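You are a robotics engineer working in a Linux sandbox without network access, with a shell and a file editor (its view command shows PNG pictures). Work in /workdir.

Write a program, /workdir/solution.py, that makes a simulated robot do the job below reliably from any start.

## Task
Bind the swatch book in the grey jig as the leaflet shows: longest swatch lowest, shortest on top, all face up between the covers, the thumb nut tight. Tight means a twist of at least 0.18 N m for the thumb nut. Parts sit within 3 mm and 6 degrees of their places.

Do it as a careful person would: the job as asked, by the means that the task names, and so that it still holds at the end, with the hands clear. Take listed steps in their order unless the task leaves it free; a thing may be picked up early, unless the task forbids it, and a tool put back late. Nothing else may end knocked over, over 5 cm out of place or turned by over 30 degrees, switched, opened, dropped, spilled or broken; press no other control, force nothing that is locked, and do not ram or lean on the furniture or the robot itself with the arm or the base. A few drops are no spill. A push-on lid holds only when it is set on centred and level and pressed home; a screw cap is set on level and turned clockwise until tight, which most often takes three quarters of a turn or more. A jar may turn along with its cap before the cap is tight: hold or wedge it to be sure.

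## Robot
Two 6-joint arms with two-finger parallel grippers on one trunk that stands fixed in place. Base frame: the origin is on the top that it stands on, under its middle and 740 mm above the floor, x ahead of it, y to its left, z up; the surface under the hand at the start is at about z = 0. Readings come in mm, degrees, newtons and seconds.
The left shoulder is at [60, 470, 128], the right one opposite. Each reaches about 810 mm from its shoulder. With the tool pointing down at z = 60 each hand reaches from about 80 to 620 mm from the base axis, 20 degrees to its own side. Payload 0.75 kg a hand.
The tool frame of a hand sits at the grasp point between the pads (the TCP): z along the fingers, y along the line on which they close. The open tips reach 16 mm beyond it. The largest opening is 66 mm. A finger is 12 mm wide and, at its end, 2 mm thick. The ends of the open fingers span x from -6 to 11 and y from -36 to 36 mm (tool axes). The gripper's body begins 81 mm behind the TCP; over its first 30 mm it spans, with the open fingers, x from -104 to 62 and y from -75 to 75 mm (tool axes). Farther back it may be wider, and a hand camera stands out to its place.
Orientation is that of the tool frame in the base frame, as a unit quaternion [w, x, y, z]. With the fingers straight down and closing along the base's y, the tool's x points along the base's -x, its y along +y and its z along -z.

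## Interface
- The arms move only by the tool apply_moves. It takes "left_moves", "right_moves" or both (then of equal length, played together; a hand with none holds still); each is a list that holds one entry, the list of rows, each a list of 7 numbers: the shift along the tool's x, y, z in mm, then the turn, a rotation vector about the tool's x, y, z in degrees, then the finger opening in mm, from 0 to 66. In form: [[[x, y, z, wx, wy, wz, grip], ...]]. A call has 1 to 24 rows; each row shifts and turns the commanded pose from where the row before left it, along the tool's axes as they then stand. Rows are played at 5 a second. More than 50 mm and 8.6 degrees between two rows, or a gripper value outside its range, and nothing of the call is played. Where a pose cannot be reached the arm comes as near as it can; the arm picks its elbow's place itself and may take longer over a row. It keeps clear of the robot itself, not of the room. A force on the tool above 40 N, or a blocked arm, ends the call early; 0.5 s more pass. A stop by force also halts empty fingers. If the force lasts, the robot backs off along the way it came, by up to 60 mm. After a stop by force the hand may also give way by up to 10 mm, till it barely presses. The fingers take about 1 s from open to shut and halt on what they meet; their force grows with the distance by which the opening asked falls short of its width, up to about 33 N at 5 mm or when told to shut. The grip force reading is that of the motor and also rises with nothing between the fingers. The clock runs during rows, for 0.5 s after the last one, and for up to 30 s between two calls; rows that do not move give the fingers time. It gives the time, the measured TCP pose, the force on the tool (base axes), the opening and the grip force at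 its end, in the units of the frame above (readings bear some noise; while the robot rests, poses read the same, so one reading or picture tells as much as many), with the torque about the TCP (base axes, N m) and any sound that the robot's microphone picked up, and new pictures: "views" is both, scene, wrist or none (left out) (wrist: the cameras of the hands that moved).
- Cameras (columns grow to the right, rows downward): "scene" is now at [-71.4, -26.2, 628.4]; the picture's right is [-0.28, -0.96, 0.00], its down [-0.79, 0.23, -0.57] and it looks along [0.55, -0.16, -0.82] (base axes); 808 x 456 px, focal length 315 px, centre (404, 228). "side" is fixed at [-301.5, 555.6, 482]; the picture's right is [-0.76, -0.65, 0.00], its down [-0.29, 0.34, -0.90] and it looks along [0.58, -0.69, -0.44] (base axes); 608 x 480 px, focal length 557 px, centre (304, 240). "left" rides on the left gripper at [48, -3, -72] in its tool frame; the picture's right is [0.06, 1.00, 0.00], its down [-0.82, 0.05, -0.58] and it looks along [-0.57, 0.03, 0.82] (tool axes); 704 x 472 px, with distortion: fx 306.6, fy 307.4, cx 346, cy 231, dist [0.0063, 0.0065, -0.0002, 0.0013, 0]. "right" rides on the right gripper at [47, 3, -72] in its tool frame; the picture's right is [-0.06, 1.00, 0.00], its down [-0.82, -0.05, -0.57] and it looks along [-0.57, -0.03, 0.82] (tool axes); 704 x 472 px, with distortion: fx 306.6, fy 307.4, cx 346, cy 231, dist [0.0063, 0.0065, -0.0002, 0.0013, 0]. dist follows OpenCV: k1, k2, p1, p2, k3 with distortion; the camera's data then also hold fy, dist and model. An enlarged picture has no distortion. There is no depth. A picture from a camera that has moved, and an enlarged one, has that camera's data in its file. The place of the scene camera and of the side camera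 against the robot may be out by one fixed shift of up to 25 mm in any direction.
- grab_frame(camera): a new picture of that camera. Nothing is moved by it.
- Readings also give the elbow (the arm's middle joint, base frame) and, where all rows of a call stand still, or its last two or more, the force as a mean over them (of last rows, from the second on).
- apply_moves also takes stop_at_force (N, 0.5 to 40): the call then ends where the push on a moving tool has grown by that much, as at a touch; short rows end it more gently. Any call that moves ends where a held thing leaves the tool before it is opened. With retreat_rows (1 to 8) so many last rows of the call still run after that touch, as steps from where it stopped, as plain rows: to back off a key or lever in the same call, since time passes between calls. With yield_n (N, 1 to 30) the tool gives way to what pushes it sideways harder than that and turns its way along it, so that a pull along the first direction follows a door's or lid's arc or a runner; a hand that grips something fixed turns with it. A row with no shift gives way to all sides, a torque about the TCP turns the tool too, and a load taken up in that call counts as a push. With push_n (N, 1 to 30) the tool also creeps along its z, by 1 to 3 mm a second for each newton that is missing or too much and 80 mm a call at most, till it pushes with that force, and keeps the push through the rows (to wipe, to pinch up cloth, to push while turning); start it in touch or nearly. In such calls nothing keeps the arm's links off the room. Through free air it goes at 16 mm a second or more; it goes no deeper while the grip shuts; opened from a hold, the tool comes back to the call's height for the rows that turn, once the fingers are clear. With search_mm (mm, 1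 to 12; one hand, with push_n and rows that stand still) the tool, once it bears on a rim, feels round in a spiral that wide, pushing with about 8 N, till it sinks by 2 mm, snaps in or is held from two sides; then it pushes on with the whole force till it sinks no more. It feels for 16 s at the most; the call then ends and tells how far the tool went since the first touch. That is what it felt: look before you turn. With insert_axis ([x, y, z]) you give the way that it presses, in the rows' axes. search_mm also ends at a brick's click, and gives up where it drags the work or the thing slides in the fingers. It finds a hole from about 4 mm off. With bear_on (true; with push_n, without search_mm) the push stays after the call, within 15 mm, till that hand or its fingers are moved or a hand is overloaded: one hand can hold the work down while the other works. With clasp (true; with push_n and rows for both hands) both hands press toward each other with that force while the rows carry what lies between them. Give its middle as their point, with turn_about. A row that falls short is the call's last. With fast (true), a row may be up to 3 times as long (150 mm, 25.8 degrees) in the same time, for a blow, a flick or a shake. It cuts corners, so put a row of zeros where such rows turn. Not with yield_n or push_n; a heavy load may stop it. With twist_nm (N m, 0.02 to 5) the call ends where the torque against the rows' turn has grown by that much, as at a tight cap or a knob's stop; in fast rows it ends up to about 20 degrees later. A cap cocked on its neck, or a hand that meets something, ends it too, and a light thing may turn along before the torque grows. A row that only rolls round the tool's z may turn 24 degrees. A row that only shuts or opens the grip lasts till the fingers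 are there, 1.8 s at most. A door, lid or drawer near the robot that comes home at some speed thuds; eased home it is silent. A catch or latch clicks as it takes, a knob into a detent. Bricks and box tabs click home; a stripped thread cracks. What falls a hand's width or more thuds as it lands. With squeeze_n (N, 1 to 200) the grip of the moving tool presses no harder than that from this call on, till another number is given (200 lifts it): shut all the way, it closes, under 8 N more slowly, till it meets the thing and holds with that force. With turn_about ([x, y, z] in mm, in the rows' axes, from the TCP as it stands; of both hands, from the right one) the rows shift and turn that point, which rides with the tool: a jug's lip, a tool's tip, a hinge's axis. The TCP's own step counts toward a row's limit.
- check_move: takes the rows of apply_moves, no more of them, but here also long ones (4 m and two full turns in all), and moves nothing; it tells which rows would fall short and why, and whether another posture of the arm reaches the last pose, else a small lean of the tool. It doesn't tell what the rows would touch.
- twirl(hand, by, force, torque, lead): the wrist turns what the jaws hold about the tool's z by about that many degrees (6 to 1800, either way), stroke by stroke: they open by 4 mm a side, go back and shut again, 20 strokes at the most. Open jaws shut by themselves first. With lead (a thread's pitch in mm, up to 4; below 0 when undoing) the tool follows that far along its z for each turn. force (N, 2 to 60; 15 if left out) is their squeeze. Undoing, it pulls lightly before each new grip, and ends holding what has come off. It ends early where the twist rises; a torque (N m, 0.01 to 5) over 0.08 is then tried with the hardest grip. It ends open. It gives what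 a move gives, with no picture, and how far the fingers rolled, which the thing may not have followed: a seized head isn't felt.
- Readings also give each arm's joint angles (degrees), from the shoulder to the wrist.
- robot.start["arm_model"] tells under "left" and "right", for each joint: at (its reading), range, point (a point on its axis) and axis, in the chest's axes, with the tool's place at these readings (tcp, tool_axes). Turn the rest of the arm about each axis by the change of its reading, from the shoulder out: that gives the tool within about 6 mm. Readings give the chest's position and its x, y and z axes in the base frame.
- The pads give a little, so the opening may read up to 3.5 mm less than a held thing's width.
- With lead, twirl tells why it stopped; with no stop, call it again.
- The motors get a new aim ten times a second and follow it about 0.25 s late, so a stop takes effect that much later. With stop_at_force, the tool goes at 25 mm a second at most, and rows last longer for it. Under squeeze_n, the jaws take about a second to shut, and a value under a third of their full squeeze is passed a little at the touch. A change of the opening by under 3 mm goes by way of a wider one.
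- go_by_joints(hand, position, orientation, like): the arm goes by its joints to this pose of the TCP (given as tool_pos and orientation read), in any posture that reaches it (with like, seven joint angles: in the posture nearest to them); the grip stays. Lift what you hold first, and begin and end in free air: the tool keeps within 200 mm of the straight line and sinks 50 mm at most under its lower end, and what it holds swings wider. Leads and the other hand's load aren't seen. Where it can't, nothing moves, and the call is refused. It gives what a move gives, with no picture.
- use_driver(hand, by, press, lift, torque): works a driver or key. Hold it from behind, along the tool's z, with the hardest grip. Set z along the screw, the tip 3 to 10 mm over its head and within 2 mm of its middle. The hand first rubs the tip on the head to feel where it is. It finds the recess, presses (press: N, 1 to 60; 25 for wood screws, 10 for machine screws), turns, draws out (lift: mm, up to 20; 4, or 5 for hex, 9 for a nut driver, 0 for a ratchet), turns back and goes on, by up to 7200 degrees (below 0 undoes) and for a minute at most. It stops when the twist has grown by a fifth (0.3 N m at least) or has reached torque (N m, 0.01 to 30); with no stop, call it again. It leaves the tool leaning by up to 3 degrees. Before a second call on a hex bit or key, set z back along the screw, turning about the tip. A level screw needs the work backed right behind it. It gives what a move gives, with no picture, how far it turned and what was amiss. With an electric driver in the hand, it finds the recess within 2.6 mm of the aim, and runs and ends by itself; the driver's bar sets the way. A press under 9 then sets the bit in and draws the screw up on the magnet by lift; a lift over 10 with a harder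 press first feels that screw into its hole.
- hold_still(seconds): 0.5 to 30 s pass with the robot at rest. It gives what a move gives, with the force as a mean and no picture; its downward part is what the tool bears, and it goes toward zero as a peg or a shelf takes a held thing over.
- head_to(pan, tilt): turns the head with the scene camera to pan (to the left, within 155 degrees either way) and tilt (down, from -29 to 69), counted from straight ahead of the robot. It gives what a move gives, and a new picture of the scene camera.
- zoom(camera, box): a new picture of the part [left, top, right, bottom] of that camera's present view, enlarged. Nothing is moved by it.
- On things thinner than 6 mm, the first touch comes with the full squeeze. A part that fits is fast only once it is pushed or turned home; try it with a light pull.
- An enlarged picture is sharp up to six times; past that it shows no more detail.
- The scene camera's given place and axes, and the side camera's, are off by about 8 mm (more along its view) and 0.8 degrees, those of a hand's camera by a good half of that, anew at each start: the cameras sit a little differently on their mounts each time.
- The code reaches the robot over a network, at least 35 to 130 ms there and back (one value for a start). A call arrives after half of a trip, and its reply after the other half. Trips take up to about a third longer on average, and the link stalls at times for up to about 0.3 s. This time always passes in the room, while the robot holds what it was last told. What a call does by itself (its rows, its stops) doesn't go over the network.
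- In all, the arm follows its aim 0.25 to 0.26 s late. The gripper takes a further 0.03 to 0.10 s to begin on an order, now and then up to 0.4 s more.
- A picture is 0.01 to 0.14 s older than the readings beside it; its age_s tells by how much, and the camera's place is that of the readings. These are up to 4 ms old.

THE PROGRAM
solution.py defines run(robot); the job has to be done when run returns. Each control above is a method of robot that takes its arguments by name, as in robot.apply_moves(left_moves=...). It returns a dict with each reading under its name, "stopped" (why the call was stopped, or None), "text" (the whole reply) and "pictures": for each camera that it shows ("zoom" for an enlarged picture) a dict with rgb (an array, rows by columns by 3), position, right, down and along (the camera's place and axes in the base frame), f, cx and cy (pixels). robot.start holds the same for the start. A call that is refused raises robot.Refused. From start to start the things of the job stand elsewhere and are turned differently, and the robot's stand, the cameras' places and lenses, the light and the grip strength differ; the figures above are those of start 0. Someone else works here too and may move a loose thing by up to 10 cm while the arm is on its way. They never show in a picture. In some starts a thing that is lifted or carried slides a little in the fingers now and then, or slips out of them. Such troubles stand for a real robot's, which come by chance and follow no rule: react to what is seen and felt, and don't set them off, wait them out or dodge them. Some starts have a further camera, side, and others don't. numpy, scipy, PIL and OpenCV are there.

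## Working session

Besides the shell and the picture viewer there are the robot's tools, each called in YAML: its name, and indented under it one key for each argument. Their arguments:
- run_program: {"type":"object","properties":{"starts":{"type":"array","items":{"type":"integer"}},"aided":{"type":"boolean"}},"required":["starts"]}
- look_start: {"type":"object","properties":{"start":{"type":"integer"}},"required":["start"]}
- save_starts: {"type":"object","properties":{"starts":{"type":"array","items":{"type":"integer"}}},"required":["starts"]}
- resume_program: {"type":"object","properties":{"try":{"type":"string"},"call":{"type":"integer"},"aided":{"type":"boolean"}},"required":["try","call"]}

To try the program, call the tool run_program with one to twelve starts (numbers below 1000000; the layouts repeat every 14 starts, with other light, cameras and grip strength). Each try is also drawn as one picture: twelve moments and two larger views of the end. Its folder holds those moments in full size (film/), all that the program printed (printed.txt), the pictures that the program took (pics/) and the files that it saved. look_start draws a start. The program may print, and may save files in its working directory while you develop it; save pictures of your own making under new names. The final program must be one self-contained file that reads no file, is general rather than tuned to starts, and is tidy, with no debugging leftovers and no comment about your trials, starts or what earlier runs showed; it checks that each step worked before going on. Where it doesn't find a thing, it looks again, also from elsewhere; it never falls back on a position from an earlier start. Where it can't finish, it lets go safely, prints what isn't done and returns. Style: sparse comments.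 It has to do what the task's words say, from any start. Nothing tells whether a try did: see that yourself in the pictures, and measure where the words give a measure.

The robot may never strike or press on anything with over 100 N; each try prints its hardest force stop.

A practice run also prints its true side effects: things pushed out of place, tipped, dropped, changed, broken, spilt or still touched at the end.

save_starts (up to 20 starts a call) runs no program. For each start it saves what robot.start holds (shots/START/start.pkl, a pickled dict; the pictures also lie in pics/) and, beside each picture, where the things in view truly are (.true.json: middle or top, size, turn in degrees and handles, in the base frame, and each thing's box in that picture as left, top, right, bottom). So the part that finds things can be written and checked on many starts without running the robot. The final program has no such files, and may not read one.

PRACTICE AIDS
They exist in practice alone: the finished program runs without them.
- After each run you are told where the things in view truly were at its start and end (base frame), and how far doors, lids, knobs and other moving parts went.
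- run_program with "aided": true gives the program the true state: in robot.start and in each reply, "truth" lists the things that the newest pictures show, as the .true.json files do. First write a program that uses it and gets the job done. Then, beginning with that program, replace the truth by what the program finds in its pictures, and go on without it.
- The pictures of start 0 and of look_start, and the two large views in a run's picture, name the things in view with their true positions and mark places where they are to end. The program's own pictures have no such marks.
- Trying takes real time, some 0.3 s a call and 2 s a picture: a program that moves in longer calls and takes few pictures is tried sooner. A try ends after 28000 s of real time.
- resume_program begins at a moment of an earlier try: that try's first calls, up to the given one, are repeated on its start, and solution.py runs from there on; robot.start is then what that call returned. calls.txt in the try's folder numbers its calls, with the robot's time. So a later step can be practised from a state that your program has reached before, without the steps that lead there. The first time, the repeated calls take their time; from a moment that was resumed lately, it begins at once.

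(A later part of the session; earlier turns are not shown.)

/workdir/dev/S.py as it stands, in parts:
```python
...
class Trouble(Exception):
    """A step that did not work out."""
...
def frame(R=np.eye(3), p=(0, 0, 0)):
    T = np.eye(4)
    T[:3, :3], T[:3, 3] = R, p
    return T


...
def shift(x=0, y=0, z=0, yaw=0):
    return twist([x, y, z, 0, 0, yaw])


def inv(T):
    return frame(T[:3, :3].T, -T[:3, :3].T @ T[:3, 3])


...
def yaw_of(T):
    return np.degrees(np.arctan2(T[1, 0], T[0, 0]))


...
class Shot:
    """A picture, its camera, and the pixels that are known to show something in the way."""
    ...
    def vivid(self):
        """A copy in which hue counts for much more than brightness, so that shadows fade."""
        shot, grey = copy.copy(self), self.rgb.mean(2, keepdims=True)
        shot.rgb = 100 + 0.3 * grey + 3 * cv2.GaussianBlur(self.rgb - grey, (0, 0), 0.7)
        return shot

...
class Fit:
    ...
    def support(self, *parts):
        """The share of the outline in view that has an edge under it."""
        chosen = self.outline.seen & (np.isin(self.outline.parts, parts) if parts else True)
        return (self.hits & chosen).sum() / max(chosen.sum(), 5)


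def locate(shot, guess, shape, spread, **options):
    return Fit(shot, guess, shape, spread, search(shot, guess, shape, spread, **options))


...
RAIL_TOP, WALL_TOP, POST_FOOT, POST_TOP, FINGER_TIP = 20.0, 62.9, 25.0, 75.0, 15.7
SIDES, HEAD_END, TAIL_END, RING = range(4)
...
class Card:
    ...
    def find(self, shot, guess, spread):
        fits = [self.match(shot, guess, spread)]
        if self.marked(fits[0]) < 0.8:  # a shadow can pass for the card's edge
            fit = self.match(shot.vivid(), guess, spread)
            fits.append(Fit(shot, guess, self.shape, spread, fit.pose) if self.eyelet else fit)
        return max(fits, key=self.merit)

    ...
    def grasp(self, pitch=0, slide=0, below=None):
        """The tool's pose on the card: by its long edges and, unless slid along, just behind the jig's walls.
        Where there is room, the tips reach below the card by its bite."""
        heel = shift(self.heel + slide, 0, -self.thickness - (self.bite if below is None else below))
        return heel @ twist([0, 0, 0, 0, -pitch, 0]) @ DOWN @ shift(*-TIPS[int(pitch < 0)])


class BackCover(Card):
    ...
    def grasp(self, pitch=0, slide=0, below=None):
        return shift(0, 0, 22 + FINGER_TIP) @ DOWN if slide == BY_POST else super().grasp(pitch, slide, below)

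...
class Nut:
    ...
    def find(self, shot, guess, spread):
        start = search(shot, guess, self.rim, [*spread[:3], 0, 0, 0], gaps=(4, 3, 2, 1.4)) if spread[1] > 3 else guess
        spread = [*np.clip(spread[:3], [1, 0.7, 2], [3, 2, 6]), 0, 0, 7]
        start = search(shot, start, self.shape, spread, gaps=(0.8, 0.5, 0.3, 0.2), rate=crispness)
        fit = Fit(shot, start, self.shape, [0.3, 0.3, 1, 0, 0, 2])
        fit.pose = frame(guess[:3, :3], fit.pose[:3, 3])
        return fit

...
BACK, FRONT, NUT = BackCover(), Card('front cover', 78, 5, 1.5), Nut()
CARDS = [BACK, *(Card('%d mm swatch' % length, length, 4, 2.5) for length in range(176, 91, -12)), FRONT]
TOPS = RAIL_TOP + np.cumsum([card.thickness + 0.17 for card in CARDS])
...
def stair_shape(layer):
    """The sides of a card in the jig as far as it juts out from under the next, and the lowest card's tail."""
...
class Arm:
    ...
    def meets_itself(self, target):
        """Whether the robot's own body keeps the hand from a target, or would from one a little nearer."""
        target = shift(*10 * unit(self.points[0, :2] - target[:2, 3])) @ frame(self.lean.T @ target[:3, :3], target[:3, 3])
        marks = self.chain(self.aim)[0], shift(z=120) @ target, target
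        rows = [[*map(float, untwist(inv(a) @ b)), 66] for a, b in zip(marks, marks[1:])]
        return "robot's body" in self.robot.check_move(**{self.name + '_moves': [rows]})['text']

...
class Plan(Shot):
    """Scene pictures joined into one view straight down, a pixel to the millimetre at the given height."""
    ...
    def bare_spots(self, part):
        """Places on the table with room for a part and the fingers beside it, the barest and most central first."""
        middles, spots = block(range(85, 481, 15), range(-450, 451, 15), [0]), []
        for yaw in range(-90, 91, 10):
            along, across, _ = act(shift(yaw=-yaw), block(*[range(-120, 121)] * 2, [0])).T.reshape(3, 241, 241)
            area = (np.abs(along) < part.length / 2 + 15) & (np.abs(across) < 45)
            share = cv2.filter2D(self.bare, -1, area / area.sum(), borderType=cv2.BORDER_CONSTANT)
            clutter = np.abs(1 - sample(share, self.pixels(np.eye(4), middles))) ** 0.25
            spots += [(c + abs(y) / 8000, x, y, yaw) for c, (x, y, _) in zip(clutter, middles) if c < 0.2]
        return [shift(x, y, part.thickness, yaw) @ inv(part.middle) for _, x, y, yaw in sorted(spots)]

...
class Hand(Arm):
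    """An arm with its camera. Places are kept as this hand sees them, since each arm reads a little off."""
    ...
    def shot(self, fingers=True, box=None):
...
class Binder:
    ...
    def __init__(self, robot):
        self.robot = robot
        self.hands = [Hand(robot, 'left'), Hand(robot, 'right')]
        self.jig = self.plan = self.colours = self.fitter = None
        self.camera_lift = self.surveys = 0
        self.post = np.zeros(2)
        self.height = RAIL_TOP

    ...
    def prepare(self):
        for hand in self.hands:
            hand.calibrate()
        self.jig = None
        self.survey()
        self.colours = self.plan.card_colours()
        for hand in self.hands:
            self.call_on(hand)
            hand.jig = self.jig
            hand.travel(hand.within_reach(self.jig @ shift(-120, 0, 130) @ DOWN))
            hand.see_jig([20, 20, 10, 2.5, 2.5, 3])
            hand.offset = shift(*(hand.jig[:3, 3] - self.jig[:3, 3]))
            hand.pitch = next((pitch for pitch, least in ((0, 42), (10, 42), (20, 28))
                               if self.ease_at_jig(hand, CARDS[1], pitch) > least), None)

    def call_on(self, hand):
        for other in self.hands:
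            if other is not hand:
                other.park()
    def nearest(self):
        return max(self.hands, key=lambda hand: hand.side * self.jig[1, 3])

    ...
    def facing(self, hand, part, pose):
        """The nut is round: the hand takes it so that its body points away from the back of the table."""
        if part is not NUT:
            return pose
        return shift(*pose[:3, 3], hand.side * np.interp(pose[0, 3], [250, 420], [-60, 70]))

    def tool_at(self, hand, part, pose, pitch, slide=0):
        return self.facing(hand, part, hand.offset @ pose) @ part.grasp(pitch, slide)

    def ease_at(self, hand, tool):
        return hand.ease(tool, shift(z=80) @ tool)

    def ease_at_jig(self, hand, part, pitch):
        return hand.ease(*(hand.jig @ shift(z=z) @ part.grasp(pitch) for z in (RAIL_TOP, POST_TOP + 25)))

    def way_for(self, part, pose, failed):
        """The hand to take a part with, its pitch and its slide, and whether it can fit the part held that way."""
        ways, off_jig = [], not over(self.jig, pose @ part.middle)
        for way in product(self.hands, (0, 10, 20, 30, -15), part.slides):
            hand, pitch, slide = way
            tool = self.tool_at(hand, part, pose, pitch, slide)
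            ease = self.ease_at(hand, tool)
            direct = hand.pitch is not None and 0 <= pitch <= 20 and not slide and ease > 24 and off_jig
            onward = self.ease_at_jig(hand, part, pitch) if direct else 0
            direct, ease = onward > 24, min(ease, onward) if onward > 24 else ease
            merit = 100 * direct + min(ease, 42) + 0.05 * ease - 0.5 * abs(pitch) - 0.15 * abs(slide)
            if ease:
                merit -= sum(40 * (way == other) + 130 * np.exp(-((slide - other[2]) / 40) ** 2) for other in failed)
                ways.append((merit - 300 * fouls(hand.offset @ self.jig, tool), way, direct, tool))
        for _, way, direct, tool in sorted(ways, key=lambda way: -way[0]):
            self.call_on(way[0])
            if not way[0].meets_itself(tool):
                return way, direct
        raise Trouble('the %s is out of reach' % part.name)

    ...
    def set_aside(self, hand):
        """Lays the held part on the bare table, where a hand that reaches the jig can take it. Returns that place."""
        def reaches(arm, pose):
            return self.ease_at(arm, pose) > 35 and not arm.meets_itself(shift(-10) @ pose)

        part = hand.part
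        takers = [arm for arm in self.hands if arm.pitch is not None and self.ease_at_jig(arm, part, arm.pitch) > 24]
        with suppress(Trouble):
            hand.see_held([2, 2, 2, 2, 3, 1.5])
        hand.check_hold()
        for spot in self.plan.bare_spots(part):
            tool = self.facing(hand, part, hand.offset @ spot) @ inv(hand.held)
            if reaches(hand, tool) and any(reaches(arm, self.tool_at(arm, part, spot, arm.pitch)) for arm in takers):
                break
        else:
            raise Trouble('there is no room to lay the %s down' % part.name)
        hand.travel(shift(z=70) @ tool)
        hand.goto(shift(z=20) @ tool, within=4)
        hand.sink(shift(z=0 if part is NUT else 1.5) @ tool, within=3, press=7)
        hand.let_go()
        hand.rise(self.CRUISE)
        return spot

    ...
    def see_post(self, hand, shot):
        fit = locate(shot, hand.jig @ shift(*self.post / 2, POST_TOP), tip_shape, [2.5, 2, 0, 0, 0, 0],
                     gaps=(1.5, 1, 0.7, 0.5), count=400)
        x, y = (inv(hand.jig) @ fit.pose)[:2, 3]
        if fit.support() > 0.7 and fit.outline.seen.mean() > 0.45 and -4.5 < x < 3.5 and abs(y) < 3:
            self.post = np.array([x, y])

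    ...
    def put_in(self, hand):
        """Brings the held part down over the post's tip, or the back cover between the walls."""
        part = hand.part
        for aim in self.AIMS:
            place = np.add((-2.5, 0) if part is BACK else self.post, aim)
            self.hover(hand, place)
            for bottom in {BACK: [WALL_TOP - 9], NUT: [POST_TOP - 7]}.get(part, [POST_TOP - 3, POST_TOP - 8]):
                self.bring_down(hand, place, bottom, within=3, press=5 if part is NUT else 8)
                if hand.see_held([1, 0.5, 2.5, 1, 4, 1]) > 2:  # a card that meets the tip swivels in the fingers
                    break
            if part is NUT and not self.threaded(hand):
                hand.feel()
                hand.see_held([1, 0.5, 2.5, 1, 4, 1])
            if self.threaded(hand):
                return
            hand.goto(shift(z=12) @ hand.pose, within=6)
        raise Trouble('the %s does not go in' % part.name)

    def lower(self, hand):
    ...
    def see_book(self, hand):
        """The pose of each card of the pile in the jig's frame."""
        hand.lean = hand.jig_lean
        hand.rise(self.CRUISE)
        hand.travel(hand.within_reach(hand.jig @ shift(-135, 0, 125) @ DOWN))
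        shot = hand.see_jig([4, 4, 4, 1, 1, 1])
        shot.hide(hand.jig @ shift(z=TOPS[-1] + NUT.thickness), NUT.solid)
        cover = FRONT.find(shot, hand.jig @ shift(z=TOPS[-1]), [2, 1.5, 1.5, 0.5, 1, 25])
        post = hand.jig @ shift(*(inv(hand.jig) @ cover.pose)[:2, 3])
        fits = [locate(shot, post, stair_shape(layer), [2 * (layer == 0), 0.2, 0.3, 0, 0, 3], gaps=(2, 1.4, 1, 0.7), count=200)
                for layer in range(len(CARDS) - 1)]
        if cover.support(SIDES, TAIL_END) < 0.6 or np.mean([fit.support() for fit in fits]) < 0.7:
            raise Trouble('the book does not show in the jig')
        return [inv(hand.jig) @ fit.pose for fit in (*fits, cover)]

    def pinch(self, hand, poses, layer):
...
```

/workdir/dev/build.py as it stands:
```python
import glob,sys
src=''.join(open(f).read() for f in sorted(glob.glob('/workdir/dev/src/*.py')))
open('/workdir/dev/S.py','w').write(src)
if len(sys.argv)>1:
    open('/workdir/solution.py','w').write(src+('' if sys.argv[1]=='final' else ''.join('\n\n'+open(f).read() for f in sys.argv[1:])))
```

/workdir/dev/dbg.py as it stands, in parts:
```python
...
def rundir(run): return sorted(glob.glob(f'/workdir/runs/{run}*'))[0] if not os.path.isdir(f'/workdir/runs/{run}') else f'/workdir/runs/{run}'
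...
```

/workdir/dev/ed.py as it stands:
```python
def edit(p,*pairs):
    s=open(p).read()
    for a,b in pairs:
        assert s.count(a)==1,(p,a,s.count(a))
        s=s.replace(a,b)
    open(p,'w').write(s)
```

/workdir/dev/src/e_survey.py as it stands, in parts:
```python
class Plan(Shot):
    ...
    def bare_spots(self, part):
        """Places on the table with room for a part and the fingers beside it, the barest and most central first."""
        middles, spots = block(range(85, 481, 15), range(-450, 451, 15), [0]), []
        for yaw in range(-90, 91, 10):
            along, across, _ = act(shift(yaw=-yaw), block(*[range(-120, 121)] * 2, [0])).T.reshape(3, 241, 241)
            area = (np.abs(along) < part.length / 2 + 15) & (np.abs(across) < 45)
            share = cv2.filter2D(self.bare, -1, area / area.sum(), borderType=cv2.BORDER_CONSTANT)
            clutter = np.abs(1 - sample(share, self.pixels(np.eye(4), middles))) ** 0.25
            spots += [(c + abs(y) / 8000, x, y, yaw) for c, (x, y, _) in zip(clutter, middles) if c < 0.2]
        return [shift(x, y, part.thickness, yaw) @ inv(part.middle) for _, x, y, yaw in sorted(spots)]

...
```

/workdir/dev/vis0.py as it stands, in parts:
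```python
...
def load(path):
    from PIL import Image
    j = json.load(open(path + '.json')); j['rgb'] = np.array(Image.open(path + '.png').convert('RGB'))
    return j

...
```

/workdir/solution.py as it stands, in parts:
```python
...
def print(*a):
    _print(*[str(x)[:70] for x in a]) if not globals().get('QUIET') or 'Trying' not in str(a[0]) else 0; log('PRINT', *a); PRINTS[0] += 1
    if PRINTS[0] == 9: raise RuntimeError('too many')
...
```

```bash
cd /workdir/dev; cp -r src src_051; python3 - <<'E'
from ed import edit
edit('src/g_job.py',
("        self.hands = [Hand(robot, 'left'), Hand(robot, 'right')]\n","        self.hands = self.able = [Hand(robot, 'left'), Hand(robot, 'right')]\n"),
("""                               if self.ease_at_jig(hand, CARDS[1], pitch) > least), None)
""","""                               if self.ease_at_jig(hand, CARDS[1], pitch) > least), None)
        self.able = [hand for hand in self.hands if hand.pitch is not None]
        if self.nearest() not in self.able:
            raise Trouble('the jig is out of reach')
"""),
("direct = hand.pitch is not None and 0","direct = hand in self.able and 0"),
("""        def reaches(arm, pose):
            return self.ease_at(arm, pose) > 35 and not arm.meets_itself(shift(-10) @ pose)

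        part = hand.part
        takers = [arm for arm in self.hands if arm.pitch is not None and self.ease_at_jig(arm, part, arm.pitch) > 24]
""","""        part = hand.part
        takers = [arm for arm in self.able if self.ease_at_jig(arm, part, arm.pitch) > 24]
"""),
("""        for spot in self.plan.bare_spots(part):
            tool = self.facing(hand, part, hand.offset @ spot) @ inv(hand.held)
            if reaches(hand, tool) and any(reaches(arm, self.tool_at(arm, part, spot, arm.pitch)) for arm in takers):
                break
""","""        for spot, taker in product(self.plan.bare_spots(part), takers):
            tool = self.facing(hand, part, hand.offset @ spot) @ inv(hand.held)
            visits = (taker, self.tool_at(taker, part, spot, taker.pitch)), (hand, tool)
            if (all(self.ease_at(arm, pose) > 35 for arm, pose in visits)
                    and not any(arm.meets_itself(shift(-10) @ pose) for arm, pose in visits)):
                break
"""),
("fit = locate(shot, hand.jig @ shift(*self.post / 2, POST_TOP)","fit = locate(shot.vivid(), hand.jig @ shift(*self.post / 2, POST_TOP)"),
("""        raise Trouble('the %s does not go in' % part.name)
""","""        if hand is not self.nearest():
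            self.able = [self.nearest()]
        raise Trouble('the %s does not go in' % part.name)
"""),
("""        \"\"\"The pose of each card of the pile in the jig's frame.\"\"\"
        hand.lean""","""        \"\"\"The pose of each card of the pile in the jig's frame.\"\"\"
        def match(back):
            cover = FRONT.find(shot, hand.jig @ shift(-back, 0, TOPS[-1]), [2, 1.5, 1.5, 0.5, 1, 25])
            post = hand.jig @ shift(*(inv(hand.jig) @ cover.pose)[:2, 3])
            fits = [locate(shot, post, stair_shape(layer), [2 * (layer == 0), 0.2, 0.3, 0, 0, 3],
                           gaps=(2, 1.4, 1, 0.7), count=200) for layer in range(len(CARDS) - 1)]
            merit = min(cover.support(SIDES, TAIL_END) + 0.1, np.mean([fit.support() for fit in fits]))
            return merit - 0.004 * back, [inv(hand.jig) @ fit.pose for fit in (*fits, cover)]

        hand.lean"""),
("""        cover = FRONT.find(shot, hand.jig @ shift(z=TOPS[-1]), [2, 1.5, 1.5, 0.5, 1, 25])
        post = hand.jig @ shift(*(inv(hand.jig) @ cover.pose)[:2, 3])
        fits = [locate(shot, post, stair_shape(layer), [2 * (layer == 0), 0.2, 0.3, 0, 0, 3], gaps=(2, 1.4, 1, 0.7), count=200)
                for layer in range(len(CARDS) - 1)]
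        if cover.support(SIDES, TAIL_END) < 0.6 or np.mean([fit.support() for fit in fits]) < 0.7:
            raise Trouble('the book does not show in the jig')
        return [inv(hand.jig) @ fit.pose for fit in (*fits, cover)]
""","""        merit, poses = max(map(match, (0, 10)), key=lambda found: found[0])
        if merit < 0.7:
            raise Trouble('the book does not show in the jig')
        return poses
"""))
edit('src/e_survey.py',("        for yaw in range(-90, 91, 10):\n","        for yaw in [0] if part is NUT else range(-90, 91, 10):\n"),
("area = (np.abs(along) < part.length / 2 + 15) &","area = (np.abs(along) < max(part.length / 2 + 15, 35)) &"))
E
python3 build.py final; python3 -c "import ast;ast.parse(open('/workdir/solution.py').read())"; awk 'length>125' ../solution.py | wc -l; wc ../solution.py
cat > t62.py <<'E'
from dbg import *
import S
# the spot search on saved maps, with check_move stubbed out
for run in ('050_start2','050_start6','050_start9','050_start11','050_start0','050_start8','050_start12'):
    s=int(run.split('start')[1])
    class R:
        start=start(s); n=0
        def check_move(self,**k): R.n+=1; return {'text':''}
    _,ST=pickle.load(open(rundir(run)+'/more.pkl','rb')); mine,hands=pickle.loads(ST[min(ST)])
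    b=Binder(R()); vars(b).update(mine)
    for h,v in zip(b.hands,hands): vars(h).update(v)
    b.able=[h for h in b.hands if h.pitch is not None]
    im=cv2.imread(rundir(run)+'/plan01.jpg')[...,::-1].astype(np.float32)
    sh=Shot({'rgb':im,'position':[-71,-10,628],'f':608,'right':[0,-1,0],'down':[-1,0,0],'along':[0,0,-1],'cx':660+10+.5,'cy':660+71+.5})
    b.plan=Plan([sh]); far=[h for h in b.hands if h is not b.nearest()][0]; out=[]
    for part in (NUT,BACK,CARDS[3],FRONT):
        far.part=part; far.held=inv(part.grasp()); far.width=part.widths[0]; far.grip=0; R.n=0
        for n in ('see_held','travel','goto','sink','let_go','rise'): setattr(far,n,lambda *a,**k:None)
        t=time.time()
        try: sp=b.set_aside(far); out.append('%s %s y%.0f %.1fs n%d'%(part.name[:5],np.round((sp@part.middle)[:2,3]),yaw_of(sp),time.time()-t,R.n))
        except Trouble as e: out.append(str(e))
    print(run,[h.pitch for h in b.hands],' | '.join(out))
E
python3 t62.py
```

```text
2
 1461  9189 73536 ../solution.py
050_start2 [0, 20] thumb [115.   0.] y0 0.1s n2 | back  [ 475. -345.] y-70 1.0s n2 | 152 m [ 475. -285.] y0 1.0s n2 | front [ 445. -285.] y0 1.0s n2
050_start6 [0, 20] thumb [100. -15.] y0 0.1s n2 | back  [ 475. -165.] y0 1.0s n2 | 152 m [ 475. -165.] y0 1.0s n2 | front [ 430. -165.] y0 1.0s n2
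050_start9 [0, 20] thumb [100.   0.] y0 0.1s n2 | back  [ 430. -180.] y80 1.0s n2 | 152 m [ 430. -165.] y80 1.0s n2 | front [ 430. -150.] y70 1.1s n2
050_start11 [0, 20] thumb [100.   0.] y0 0.1s n2 | back  [ 460. -285.] y-30 1.0s n2 | 152 m [ 460. -285.] y-40 1.0s n2 | front [ 415. -255.] y-20 1.1s n2
050_start0 [None, 0] thumb [100.   0.] y0 0.1s n2 | back  [115. -60.] y-90 1.0s n2 | 152 m [115. -60.] y-90 1.0s n2 | front [115.   0.] y-80 1.2s n2
050_start8 [None, 0] thumb [115.   0.] y0 0.1s n2 | back  [130.   0.] y-80 1.0s n2 | 152 m [130.   0.] y-80 1.0s n2 | front [130.   0.] y-70 1.0s n2
050_start12 [None, 0] thumb [130.  90.] y0 0.1s n2 | back  [115.  60.] y80 1.2s n2 | 152 m [115.  60.] y80 1.1s n2 | front [115.   0.] y-80 1.2s n2
```

```bash
cd /workdir/dev; python3 - <<'E'
from ed import edit
edit('src/e_survey.py',("(c + abs(y) / 8000, x, y, yaw)","(c + np.hypot(x - 250, y) / 8000, x, y, yaw)"))
E
python3 build.py final; cp ../solution.py final_052.py; cp -r src src_052; awk 'length>122 {print FILENAME": "FNR": "length}' src/*.py
```

```text
src/b_vision.py: 152: 123
src/c_things.py: 54: 128
src/c_things.py: 108: 125
src/d_arm.py: 84: 123
src/e_survey.py: 132: 128
```

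run_program:
  starts: [320,321,322,323,324,325,328,329,331,332]

```text
start 320: the program ran to its end; ended at 1130 s after 802 calls; force stops 0; side effects: none; picture: runs/052_start320/film.png
truly, at the start (base frame, mm): back cover middle [451.0, 117.0, 43.0], turned 18.0 degrees; grey swatch middle [237.0, -342.0, 18.0], turned -74.0 degrees; blue swatch middle [268.0, 192.0, 18.0], turned -90.0 degrees; green swatch middle [275.0, 22.0, 18.0], turned -90.0 degrees; yellow swatch middle [302.0, -500.0, 18.0], turned -74.0 degrees; orange swatch middle [286.0, 277.0, 18.0], turned -90.0 degrees; pink swatch middle [242.0, -252.0, 18.0], turned -74.0 degrees; purple swatch middle [296.0, -413.0, 18.0], turned -74.0 degrees; white swatch middle [304.0, 107.0, 18.0], turned -90.0 degrees; front cover middle [441.0, -192.0, 19.0], turned -173.0 degrees; thumb nut middle [410.0, -373.0, 8.0], turned -21.0 degrees; card rest middle [268.0, 149.0, 8.0], turned -90.0 degrees; card rest middle [451.0, 117.0, 8.0], turned 18.0 degrees; card rest middle [249.0, -382.0, 8.0], turned -74.0 degrees; card rest middle [441.0, -192.0, 8.0], turned -173.0 degrees; leaflet middle [641.0, -163.0, 133.0], turned -91.0 degrees
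truly, at the end (base frame, mm): back cover middle [299.0, -100.0, 47.0], turned -90.0 degrees; grey swatch middle [303.0, -100.0, 27.0], turned -90.0 degrees; blue swatch middle [309.0, -100.0, 31.0], turned -90.0 degrees; green swatch middle [316.0, -100.0, 35.0], turned -90.0 degrees; yellow swatch middle [321.0, -100.0, 40.0], turned -90.0 degrees; orange swatch middle [327.0, -100.0, 44.0], turned -90.0 degrees; pink swatch middle [333.0, -100.0, 48.0], turned -90.0 degrees; purple swatch middle [339.0, -100.0, 52.0], turned -89.0 degrees; white swatch middle [346.0, -100.0, 56.0], turned -89.0 degrees; front cover middle [352.0, -100.0, 61.0], turned -89.0 degrees; thumb nut middle [376.0, -99.0, 71.0], turned 8.0 degrees; card rest middle [249.0, -382.0, 8.0], turned -74.0 degrees; rolled sock middle [322.0, 435.0, 22.0], turned -23.0 degrees; rolled sock middle [250.0, 435.0, 22.0], turned -90.0 degrees; rolled sock middle [394.0, 435.0, 22.0], turned 44.0 degrees; rolled face cloth middle [322.0, 510.0, 29.0], turned 178.0 degrees
Trying again: the right hand met something: stopped in row 5 (right hand): the held thing left the tool; the commanded pose is now the measured one
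Trying again: the back cover is not where it was
Trying again: there is no room for the fingers beside the back cover
The swatch book is bound.

start 321: the program ran to its end; ended at 808 s after 603 calls; force stops 0; side effects: none; picture: runs/052_start321/film.png
truly, at the start (base frame, mm): back cover middle [444.0, 224.0, 43.0], turned 2.0 degrees; grey swatch middle [225.0, -279.0, 18.0], turned -88.0 degrees; blue swatch middle [263.0, 232.0, 18.0], turned -75.0 degrees; green swatch middle [312.0, 69.0, 18.0], turned -75.0 degrees; yellow swatch middle [250.0, -448.0, 18.0], turned -88.0 degrees; orange swatch middle [258.0, 319.0, 18.0], turned -75.0 degrees; pink swatch middle [251.0, -193.0, 18.0], turned -88.0 degrees; purple swatch middle [264.0, -363.0, 18.0], turned -88.0 degrees; white swatch middle [319.0, 159.0, 18.0], turned -75.0 degrees; front cover middle [409.0, -232.0, 19.0], turned 149.0 degrees; thumb nut middle [376.0, -346.0, 8.0], turned -60.0 degrees; card rest middle [274.0, 191.0, 8.0], turned -75.0 degrees; card rest middle [444.0, 224.0, 8.0], turned 2.0 degrees; card rest middle [226.0, -322.0, 8.0], turned -88.0 degrees; card rest middle [409.0, -232.0, 8.0], turned 149.0 degrees; leaflet middle [617.0, -152.0, 133.0], turned -96.0 degrees
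truly, at the end (base frame, mm): back cover middle [299.0, -50.0, 47.0], turned -90.0 degrees; grey swatch middle [303.0, -50.0, 27.0], turned -90.0 degrees; blue swatch middle [309.0, -50.0, 31.0], turned -90.0 degrees; green swatch middle [315.0, -50.0, 35.0], turned -90.0 degrees; yellow swatch middle [322.0, -50.0, 40.0], turned -90.0 degrees; orange swatch middle [327.0, -50.0, 44.0], turned -90.0 degrees; pink swatch middle [333.0, -49.0, 48.0], turned -90.0 degrees; purple swatch middle [339.0, -49.0, 52.0], turned -90.0 degrees; white swatch middle [345.0, -50.0, 56.0], turned -89.0 degrees; front cover middle [352.0, -50.0, 61.0], turned -89.0 degrees; thumb nut middle [376.0, -50.0, 71.0], turned -46.0 degrees; card rest middle [226.0, -322.0, 8.0], turned -88.0 degrees; rolled sock middle [322.0, 485.0, 22.0], turned -23.0 degrees; card rest middle [406.0, -232.0, 8.0], turned 148.0 degrees; rolled sock middle [250.0, 485.0, 22.0], turned -90.0 degrees; card rest middle [274.0, 191.0, 8.0], turned -75.0 degrees
The swatch book is bound.

start 322: the program ran to its end; ended at 829 s after 629 calls; force stops 0; side effects: none; picture: runs/052_start322/film.png
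truly, at the start (base frame, mm): back cover middle [427.0, 163.0, 43.0], turned 20.0 degrees; grey swatch middle [246.0, -333.0, 18.0], turned -70.0 degrees; blue swatch middle [192.0, 181.0, 18.0], turned -65.0 degrees; green swatch middle [270.0, 30.0, 18.0], turned -65.0 degrees; yellow swatch middle [320.0, -488.0, 18.0], turned -70.0 degrees; orange swatch middle [172.0, 266.0, 18.0], turned -65.0 degrees; pink swatch middle [246.0, -243.0, 18.0], turned -70.0 degrees; purple swatch middle [308.0, -401.0, 18.0], turned -70.0 degrees; white swatch middle [261.0, 120.0, 18.0], turned -65.0 degrees; front cover middle [468.0, -219.0, 19.0], turned -153.0 degrees; thumb nut middle [431.0, -394.0, 8.0], turned -93.0 degrees; card rest middle [427.0, 163.0, 8.0], turned 20.0 degrees; card rest middle [210.0, 143.0, 8.0], turned -65.0 degrees; card rest middle [260.0, -373.0, 8.0], turned -70.0 degrees; leaflet middle [631.0, -7.0, 133.0], turned -90.0 degrees; card rest middle [468.0, -219.0, 8.0], turned -153.0 degrees
truly, at the end (base frame, mm): back cover middle [299.0, -100.0, 47.0], turned -90.0 degrees; grey swatch middle [304.0, -100.0, 27.0], turned -90.0 degrees; blue swatch middle [309.0, -100.0, 31.0], turned -90.0 degrees; green swatch middle [315.0, -100.0, 35.0], turned -90.0 degrees; yellow swatch middle [321.0, -100.0, 40.0], turned -90.0 degrees; orange swatch middle [328.0, -100.0, 44.0], turned -90.0 degrees; pink swatch middle [333.0, -100.0, 48.0], turned -90.0 degrees; purple swatch middle [339.0, -99.0, 52.0], turned -90.0 degrees; white swatch middle [345.0, -100.0, 56.0], turned -89.0 degrees; front cover middle [352.0, -100.0, 61.0], turned -90.0 degrees; thumb nut middle [376.0, -100.0, 71.0], turned -55.0 degrees; card rest middle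 [260.0, -373.0, 8.0], turned -70.0 degrees; rolled sock middle [322.0, 435.0, 22.0], turned -23.0 degrees; rolled sock middle [250.0, 435.0, 22.0], turned -90.0 degrees; rolled sock middle [394.0, 435.0, 22.0], turned 44.0 degrees; rolled face cloth middle [322.0, 510.0, 29.0], turned 178.0 degrees
The swatch book is bound.

start 323: the program ran to its end; ended at 842 s after 609 calls; force stops 0; side effects: none; picture: runs/052_start323/film.png
truly, at the start (base frame, mm): back cover middle [456.0, 215.0, 43.0], turned -25.0 degrees; grey swatch middle [255.0, -198.0, 18.0], turned -108.0 degrees; blue swatch middle [237.0, 327.0, 18.0], turned -101.0 degrees; green swatch middle [211.0, 158.0, 18.0], turned -101.0 degrees; yellow swatch middle [219.0, -365.0, 18.0], turned -108.0 degrees; orange swatch middle [270.0, 407.0, 18.0], turned -101.0 degrees; pink swatch middle [310.0, -126.0, 18.0], turned -108.0 degrees; purple swatch middle [262.0, -290.0, 18.0], turned -108.0 degrees; white swatch middle [257.0, 236.0, 18.0], turned -101.0 degrees; front cover middle [435.0, -200.0, 19.0], turned 167.0 degrees; thumb nut middle [501.0, -196.0, 8.0], turned -80.0 degrees; card rest middle [456.0, 215.0, 8.0], turned -25.0 degrees; card rest middle [229.0, 285.0, 8.0], turned -101.0 degrees; card rest middle [435.0, -200.0, 8.0], turned 167.0 degrees; card rest middle [241.0, -238.0, 8.0], turned -108.0 degrees; leaflet middle [644.0, -35.0, 133.0], turned -90.0 degrees
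truly, at the end (base frame, mm): back cover middle [298.0, 0.0, 47.0], turned -90.0 degrees; grey swatch middle [303.0, 0.0, 27.0], turned -90.0 degrees; blue swatch middle [310.0, 0.0, 31.0], turned -90.0 degrees; green swatch middle [316.0, 0.0, 35.0], turned -90.0 degrees; yellow swatch middle [321.0, 0.0, 40.0], turned -89.0 degrees; orange swatch middle [327.0, 1.0, 44.0], turned -90.0 degrees; pink swatch middle [334.0, 0.0, 48.0], turned -90.0 degrees; purple swatch middle [340.0, 0.0, 52.0], turned -89.0 degrees; white swatch middle [345.0, 1.0, 56.0], turned -90.0 degrees; front cover middle [352.0, 0.0, 61.0], turned -90.0 degrees; thumb nut middle [375.0, 0.0, 71.0], turned -42.0 degrees; card rest middle [229.0, 285.0, 8.0], turned -101.0 degrees; card rest middle [241.0, -238.0, 8.0], turned -108.0 degrees; rolled sock middle [322.0, 535.0, 22.0], turned -23.0 degrees; card rest middle [433.0, -201.0, 8.0], turned 167.0 degrees; rolled sock middle [250.0, 535.0, 22.0], turned -90.0 degrees
The swatch book is bound.

start 324: the program ran to its end; ended at 799 s after 608 calls; force stops 0; side effects: none; picture: runs/052_start324/film.png
truly, at the start (base frame, mm): back cover middle [488.0, 282.0, 38.0], turned 1.0 degrees; grey swatch middle [227.0, -164.0, 18.0], turned -78.0 degrees; blue swatch middle [277.0, 330.0, 18.0], turned -110.0 degrees; green swatch middle [224.0, 169.0, 18.0], turned -110.0 degrees; yellow swatch middle [279.0, -327.0, 18.0], turned -78.0 degrees; orange swatch middle [323.0, 404.0, 18.0], turned -110.0 degrees; pink swatch middle [240.0, -75.0, 18.0], turned -78.0 degrees; purple swatch middle [280.0, -240.0, 18.0], turned -78.0 degrees; white swatch middle [282.0, 238.0, 18.0], turned -110.0 degrees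; front cover middle [428.0, -61.0, 19.0], turned -171.0 degrees; thumb nut middle [426.0, -209.0, 8.0], turned -13.0 degrees; card rest middle [236.0, -206.0, 8.0], turned -78.0 degrees; card rest middle [262.0, 291.0, 8.0], turned -110.0 degrees; card rest middle [428.0, -61.0, 8.0], turned -171.0 degrees; card rest middle [454.0, 269.0, 8.0], turned -1.0 degrees; leaflet middle [620.0, 162.0, 133.0], turned -91.0 degrees
truly, at the end (base frame, mm): back cover middle [298.0, 51.0, 47.0], turned -90.0 degrees; grey swatch middle [303.0, 50.0, 27.0], turned -91.0 degrees; blue swatch middle [309.0, 50.0, 31.0], turned -91.0 degrees; green swatch middle [316.0, 51.0, 35.0], turned -91.0 degrees; yellow swatch middle [321.0, 49.0, 40.0], turned -90.0 degrees; orange swatch middle [327.0, 50.0, 44.0], turned -91.0 degrees; pink swatch middle [332.0, 50.0, 48.0], turned -91.0 degrees; purple swatch middle [338.0, 49.0, 52.0], turned -90.0 degrees; white swatch middle [345.0, 49.0, 56.0], turned -90.0 degrees; front cover middle [351.0, 49.0, 61.0], turned -90.0 degrees; thumb nut middle [375.0, 50.0, 71.0], turned 153.0 degrees; card rest middle [262.0, 291.0, 8.0], turned -110.0 degrees; card rest middle [236.0, -206.0, 8.0], turned -78.0 degrees; card rest middle [453.0, 269.0, 8.0], turned -1.0 degrees; rolled sock middle [322.0, 585.0, 22.0], turned -23.0 degrees; rolled sock middle [250.0, 585.0, 22.0], turned -90.0 degrees
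The swatch book is bound.

start 325: the program ran to its end; ended at 857 s after 641 calls; force stops 0; side effects: none; picture: runs/052_start325/film.png
truly, at the start (base frame, mm): back cover middle [453.0, 165.0, 43.0], turned 0.0 degrees; grey swatch middle [289.0, -230.0, 18.0], turned -96.0 degrees; blue swatch middle [255.0, 295.0, 18.0], turned -75.0 degrees; green swatch middle [305.0, 132.0, 18.0], turned -75.0 degrees; yellow swatch middle [288.0, -401.0, 18.0], turned -96.0 degrees; orange swatch middle [251.0, 382.0, 18.0], turned -75.0 degrees; pink swatch middle [328.0, -149.0, 18.0], turned -96.0 degrees; purple swatch middle [316.0, -318.0, 18.0], turned -96.0 degrees; white swatch middle [312.0, 222.0, 18.0], turned -75.0 degrees; front cover middle [444.0, -172.0, 19.0], turned -163.0 degrees; thumb nut middle [484.0, -252.0, 8.0], turned 87.0 degrees; card rest middle [444.0, -172.0, 8.0], turned -163.0 degrees; card rest middle [453.0, 165.0, 8.0], turned 0.0 degrees; card rest middle [266.0, 254.0, 8.0], turned -75.0 degrees; card rest middle [285.0, -272.0, 8.0], turned -96.0 degrees; leaflet middle [629.0, 49.0, 133.0], turned -84.0 degrees
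truly, at the end (base frame, mm): back cover middle [299.0, 0.0, 47.0], turned -91.0 degrees; grey swatch middle [303.0, 0.0, 27.0], turned -90.0 degrees; blue swatch middle [310.0, 0.0, 31.0], turned -90.0 degrees; green swatch middle [315.0, -1.0, 35.0], turned -90.0 degrees; yellow swatch middle [321.0, 0.0, 40.0], turned -91.0 degrees; orange swatch middle [327.0, 0.0, 44.0], turned -91.0 degrees; pink swatch middle [333.0, -1.0, 48.0], turned -89.0 degrees; purple swatch middle [339.0, -1.0, 52.0], turned -90.0 degrees; white swatch middle [345.0, -1.0, 56.0], turned -90.0 degrees; front cover middle [352.0, 0.0, 61.0], turned -90.0 degrees; thumb nut middle [376.0, -1.0, 71.0], turned 85.0 degrees; card rest middle [285.0, -272.0, 8.0], turned -96.0 degrees; card rest middle [266.0, 254.0, 8.0], turned -75.0 degrees; rolled sock middle [322.0, 535.0, 22.0], turned -23.0 degrees; rolled sock middle [250.0, 535.0, 22.0], turned -90.0 degrees; rolled sock middle [394.0, 535.0, 22.0], turned 44.0 degrees
The swatch book is bound.

start 328: the program ran to its end; ended at 902 s after 693 calls; force stops 0; side effects: none; picture: runs/052_start328/film.png
truly, at the start (base frame, mm): back cover middle [384.0, 255.0, 43.0], turned -3.0 degrees; grey swatch middle [241.0, -181.0, 18.0], turned -70.0 degrees; blue swatch middle [253.0, 342.0, 18.0], turned -90.0 degrees; green swatch middle [258.0, 172.0, 18.0], turned -90.0 degrees; yellow swatch middle [317.0, -334.0, 18.0], turned -70.0 degrees; orange swatch middle [271.0, 427.0, 18.0], turned -90.0 degrees; pink swatch middle [239.0, -91.0, 18.0], turned -70.0 degrees; purple swatch middle [304.0, -248.0, 18.0], turned -70.0 degrees; white swatch middle [288.0, 257.0, 18.0], turned -90.0 degrees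; front cover middle [461.0, -59.0, 19.0], turned -172.0 degrees; thumb nut middle [467.0, -248.0, 8.0], turned -80.0 degrees; card rest middle [255.0, -220.0, 8.0], turned -70.0 degrees; card rest middle [461.0, -59.0, 8.0], turned -172.0 degrees; card rest middle [253.0, 299.0, 8.0], turned -90.0 degrees; card rest middle [384.0, 255.0, 8.0], turned -3.0 degrees; leaflet middle [636.0, 107.0, 133.0], turned -96.0 degrees
truly, at the end (base frame, mm): back cover middle [299.0, 50.0, 47.0], turned -91.0 degrees; grey swatch middle [303.0, 50.0, 27.0], turned -91.0 degrees; blue swatch middle [310.0, 50.0, 31.0], turned -91.0 degrees; green swatch middle [315.0, 50.0, 35.0], turned -91.0 degrees; yellow swatch middle [321.0, 50.0, 40.0], turned -91.0 degrees; orange swatch middle [328.0, 50.0, 44.0], turned -91.0 degrees; pink swatch middle [333.0, 50.0, 48.0], turned -90.0 degrees; purple swatch middle [339.0, 50.0, 52.0], turned -91.0 degrees; white swatch middle [345.0, 50.0, 56.0], turned -90.0 degrees; front cover middle [352.0, 50.0, 61.0], turned -90.0 degrees; thumb nut middle [376.0, 49.0, 71.0], turned 74.0 degrees; card rest middle [252.0, 299.0, 8.0], turned -90.0 degrees; card rest middle [384.0, 255.0, 8.0], turned -3.0 degrees; card rest middle [255.0, -220.0, 8.0], turned -70.0 degrees; rolled sock middle [322.0, 585.0, 22.0], turned -23.0 degrees; rolled sock middle [250.0, 585.0, 22.0], turned -90.0 degrees
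The swatch book is bound.

start 329: the program ran to its end; ended at 823 s after 618 calls; force stops 0; side effects: none; picture: runs/052_start329/film.png
truly, at the start (base frame, mm): back cover middle [357.0, 229.0, 43.0], turned -2.0 degrees; grey swatch middle [244.0, -258.0, 18.0], turned -87.0 degrees; blue swatch middle [211.0, 238.0, 18.0], turned -87.0 degrees; green swatch middle [227.0, 68.0, 18.0], turned -87.0 degrees; yellow swatch middle [272.0, -426.0, 18.0], turned -87.0 degrees; orange swatch middle [224.0, 324.0, 18.0], turned -87.0 degrees; pink swatch middle [268.0, -171.0, 18.0], turned -87.0 degrees; purple swatch middle [284.0, -340.0, 18.0], turned -87.0 degrees; white swatch middle [252.0, 155.0, 18.0], turned -87.0 degrees; front cover middle [397.0, -188.0, 19.0], turned 168.0 degrees; thumb nut middle [392.0, -350.0, 8.0], turned -85.0 degrees; card rest middle [397.0, -188.0, 8.0], turned 168.0 degrees; card rest middle [246.0, -300.0, 8.0], turned -87.0 degrees; card rest middle [357.0, 229.0, 8.0], turned -2.0 degrees; leaflet middle [567.0, 27.0, 133.0], turned -95.0 degrees; card rest middle [213.0, 195.0, 8.0], turned -87.0 degrees
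truly, at the end (base frame, mm): back cover middle [249.0, -50.0, 47.0], turned -90.0 degrees; grey swatch middle [253.0, -50.0, 27.0], turned -90.0 degrees; blue swatch middle [259.0, -50.0, 31.0], turned -90.0 degrees; green swatch middle [265.0, -50.0, 35.0], turned -90.0 degrees; yellow swatch middle [271.0, -49.0, 40.0], turned -90.0 degrees; orange swatch middle [277.0, -50.0, 44.0], turned -90.0 degrees; pink swatch middle [283.0, -50.0, 48.0], turned -89.0 degrees; purple swatch middle [289.0, -50.0, 52.0], turned -89.0 degrees; white swatch middle [295.0, -50.0, 56.0], turned -89.0 degrees; front cover middle [303.0, -50.0, 61.0], turned -89.0 degrees; thumb nut middle [326.0, -50.0, 71.0], turned -59.0 degrees; card rest middle [246.0, -300.0, 8.0], turned -87.0 degrees; card rest middle [357.0, 229.0, 8.0], turned -2.0 degrees; rolled sock middle [272.0, 485.0, 22.0], turned -23.0 degrees; rolled sock middle [344.0, 485.0, 22.0], turned 44.0 degrees; card rest middle [213.0, 196.0, 8.0], turned -87.0 degrees
The swatch book is bound.

start 331: the program ran to its end; ended at 933 s after 680 calls; force stops 0; side effects: none; picture: runs/052_start331/film.png
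truly, at the start (base frame, mm): back cover middle [466.0, 265.0, 43.0], turned 3.0 degrees; grey swatch middle [228.0, -143.0, 18.0], turned -109.0 degrees; blue swatch middle [319.0, 344.0, 18.0], turned -91.0 degrees; green swatch middle [323.0, 174.0, 18.0], turned -91.0 degrees; yellow swatch middle [189.0, -310.0, 18.0], turned -109.0 degrees; orange swatch middle [339.0, 429.0, 18.0], turned -91.0 degrees; pink swatch middle [284.0, -72.0, 18.0], turned -109.0 degrees; purple swatch middle [234.0, -235.0, 18.0], turned -109.0 degrees; white swatch middle [354.0, 259.0, 18.0], turned -91.0 degrees; front cover middle [450.0, -6.0, 19.0], turned -168.0 degrees; thumb nut middle [497.0, -225.0, 8.0], turned -66.0 degrees; card rest middle [319.0, 302.0, 8.0], turned -91.0 degrees; card rest middle [466.0, 265.0, 8.0], turned 3.0 degrees; card rest middle [450.0, -6.0, 8.0], turned -168.0 degrees; card rest middle [214.0, -183.0, 8.0], turned -109.0 degrees; leaflet middle [654.0, 35.0, 133.0], turned -93.0 degrees
truly, at the end (base frame, mm): back cover middle [298.0, 50.0, 47.0], turned -91.0 degrees; grey swatch middle [303.0, 50.0, 27.0], turned -91.0 degrees; blue swatch middle [310.0, 50.0, 31.0], turned -91.0 degrees; green swatch middle [316.0, 50.0, 35.0], turned -91.0 degrees; yellow swatch middle [321.0, 49.0, 40.0], turned -90.0 degrees; orange swatch middle [328.0, 50.0, 44.0], turned -91.0 degrees; pink swatch middle [333.0, 50.0, 48.0], turned -91.0 degrees; purple swatch middle [339.0, 49.0, 52.0], turned -90.0 degrees; white swatch middle [345.0, 50.0, 56.0], turned -90.0 degrees; front cover middle [352.0, 50.0, 61.0], turned -90.0 degrees; thumb nut middle [375.0, 49.0, 71.0], turned 97.0 degrees; card rest middle [319.0, 302.0, 8.0], turned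 -91.0 degrees; card rest middle [214.0, -184.0, 8.0], turned -109.0 degrees; card rest middle [465.0, 265.0, 8.0], turned 3.0 degrees; rolled sock middle [322.0, 585.0, 22.0], turned -23.0 degrees; rolled sock middle [250.0, 585.0, 22.0], turned -90.0 degrees
Trying again: the thumb nut is not where it was
The swatch book is bound.

start 332: the program ran to its end; ended at 800 s after 596 calls; force stops 0; side effects: none; picture: runs/052_start332/film.png
truly, at the start (base frame, mm): back cover middle [458.0, 149.0, 43.0], turned 2.0 degrees; grey swatch middle [254.0, -276.0, 18.0], turned -78.0 degrees; blue swatch middle [209.0, 259.0, 18.0], turned -72.0 degrees; green swatch middle [268.0, 99.0, 18.0], turned -72.0 degrees; yellow swatch middle [306.0, -439.0, 18.0], turned -78.0 degrees; orange swatch middle [199.0, 345.0, 18.0], turned -72.0 degrees; pink swatch middle [266.0, -187.0, 18.0], turned -78.0 degrees; purple swatch middle [306.0, -352.0, 18.0], turned -78.0 degrees; white swatch middle [270.0, 189.0, 18.0], turned -72.0 degrees; front cover middle [488.0, -241.0, 19.0], turned -162.0 degrees; thumb nut middle [432.0, -360.0, 8.0], turned -32.0 degrees; card rest middle [222.0, 218.0, 8.0], turned -72.0 degrees; card rest middle [458.0, 149.0, 8.0], turned 2.0 degrees; card rest middle [263.0, -318.0, 8.0], turned -78.0 degrees; leaflet middle [632.0, 58.0, 133.0], turned -98.0 degrees; card rest middle [488.0, -241.0, 8.0], turned -162.0 degrees
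truly, at the end (base frame, mm): back cover middle [298.0, -50.0, 47.0], turned -90.0 degrees; grey swatch middle [303.0, -50.0, 27.0], turned -90.0 degrees; blue swatch middle [309.0, -50.0, 31.0], turned -90.0 degrees; green swatch middle [315.0, -50.0, 35.0], turned -90.0 degrees; yellow swatch middle [322.0, -50.0, 40.0], turned -89.0 degrees; orange swatch middle [327.0, -50.0, 44.0], turned -89.0 degrees; pink swatch middle [333.0, -49.0, 48.0], turned -91.0 degrees; purple swatch middle [339.0, -50.0, 52.0], turned -90.0 degrees; white swatch middle [345.0, -50.0, 56.0], turned -90.0 degrees; front cover middle [352.0, -50.0, 61.0], turned -90.0 degrees; thumb nut middle [375.0, -49.0, 71.0], turned 0.0 degrees; card rest middle [263.0, -318.0, 8.0], turned -78.0 degrees; rolled sock middle [322.0, 485.0, 22.0], turned -23.0 degrees; rolled sock middle [250.0, 485.0, 22.0], turned -90.0 degrees; card rest middle [222.0, 218.0, 8.0], turned -72.0 degrees; rolled sock middle [394.0, 485.0, 22.0], turned 44.0 degrees
The swatch book is bound.
```

```bash
cd /workdir; cmp solution.py dev/final_052.py && echo same; wc -l solution.py; ls runs | tail -12; ls runs/052_start320; grep -n "open(\|import \|truth\|pickle" solution.py
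```

```text
same
1461 solution.py
051_start319
052_start320
052_start321
052_start322
052_start323
052_start324
052_start325
052_start328
052_start329
052_start331
052_start332
jigs.pkl
calls.txt
film
film.png
pics
printed.txt
solution.py
2:import copy
3:from contextlib import suppress
4:from itertools import product
6:import cv2
7:import numpy as np
8:from scipy.optimize import linear_sum_assignment
9:from scipy.spatial.transform import Rotation
```

```bash
cd /workdir; for d in runs/052_start*; do echo "== $d"; cat $d/printed.txt; done
```

```text
== runs/052_start320
Trying again: the right hand met something: stopped in row 5 (right hand): the held thing left the tool; the commanded pose is now the measured one
Trying again: the back cover is not where it was
Trying again: there is no room for the fingers beside the back cover
The swatch book is bound.
== runs/052_start321
The swatch book is bound.
== runs/052_start322
The swatch book is bound.
== runs/052_start323
The swatch book is bound.
== runs/052_start324
The swatch book is bound.
== runs/052_start325
The swatch book is bound.
== runs/052_start328
The swatch book is bound.
== runs/052_start329
The swatch book is bound.
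== runs/052_start331
Trying again: the thumb nut is not where it was
The swatch book is bound.
== runs/052_start332
The swatch book is bound.
```

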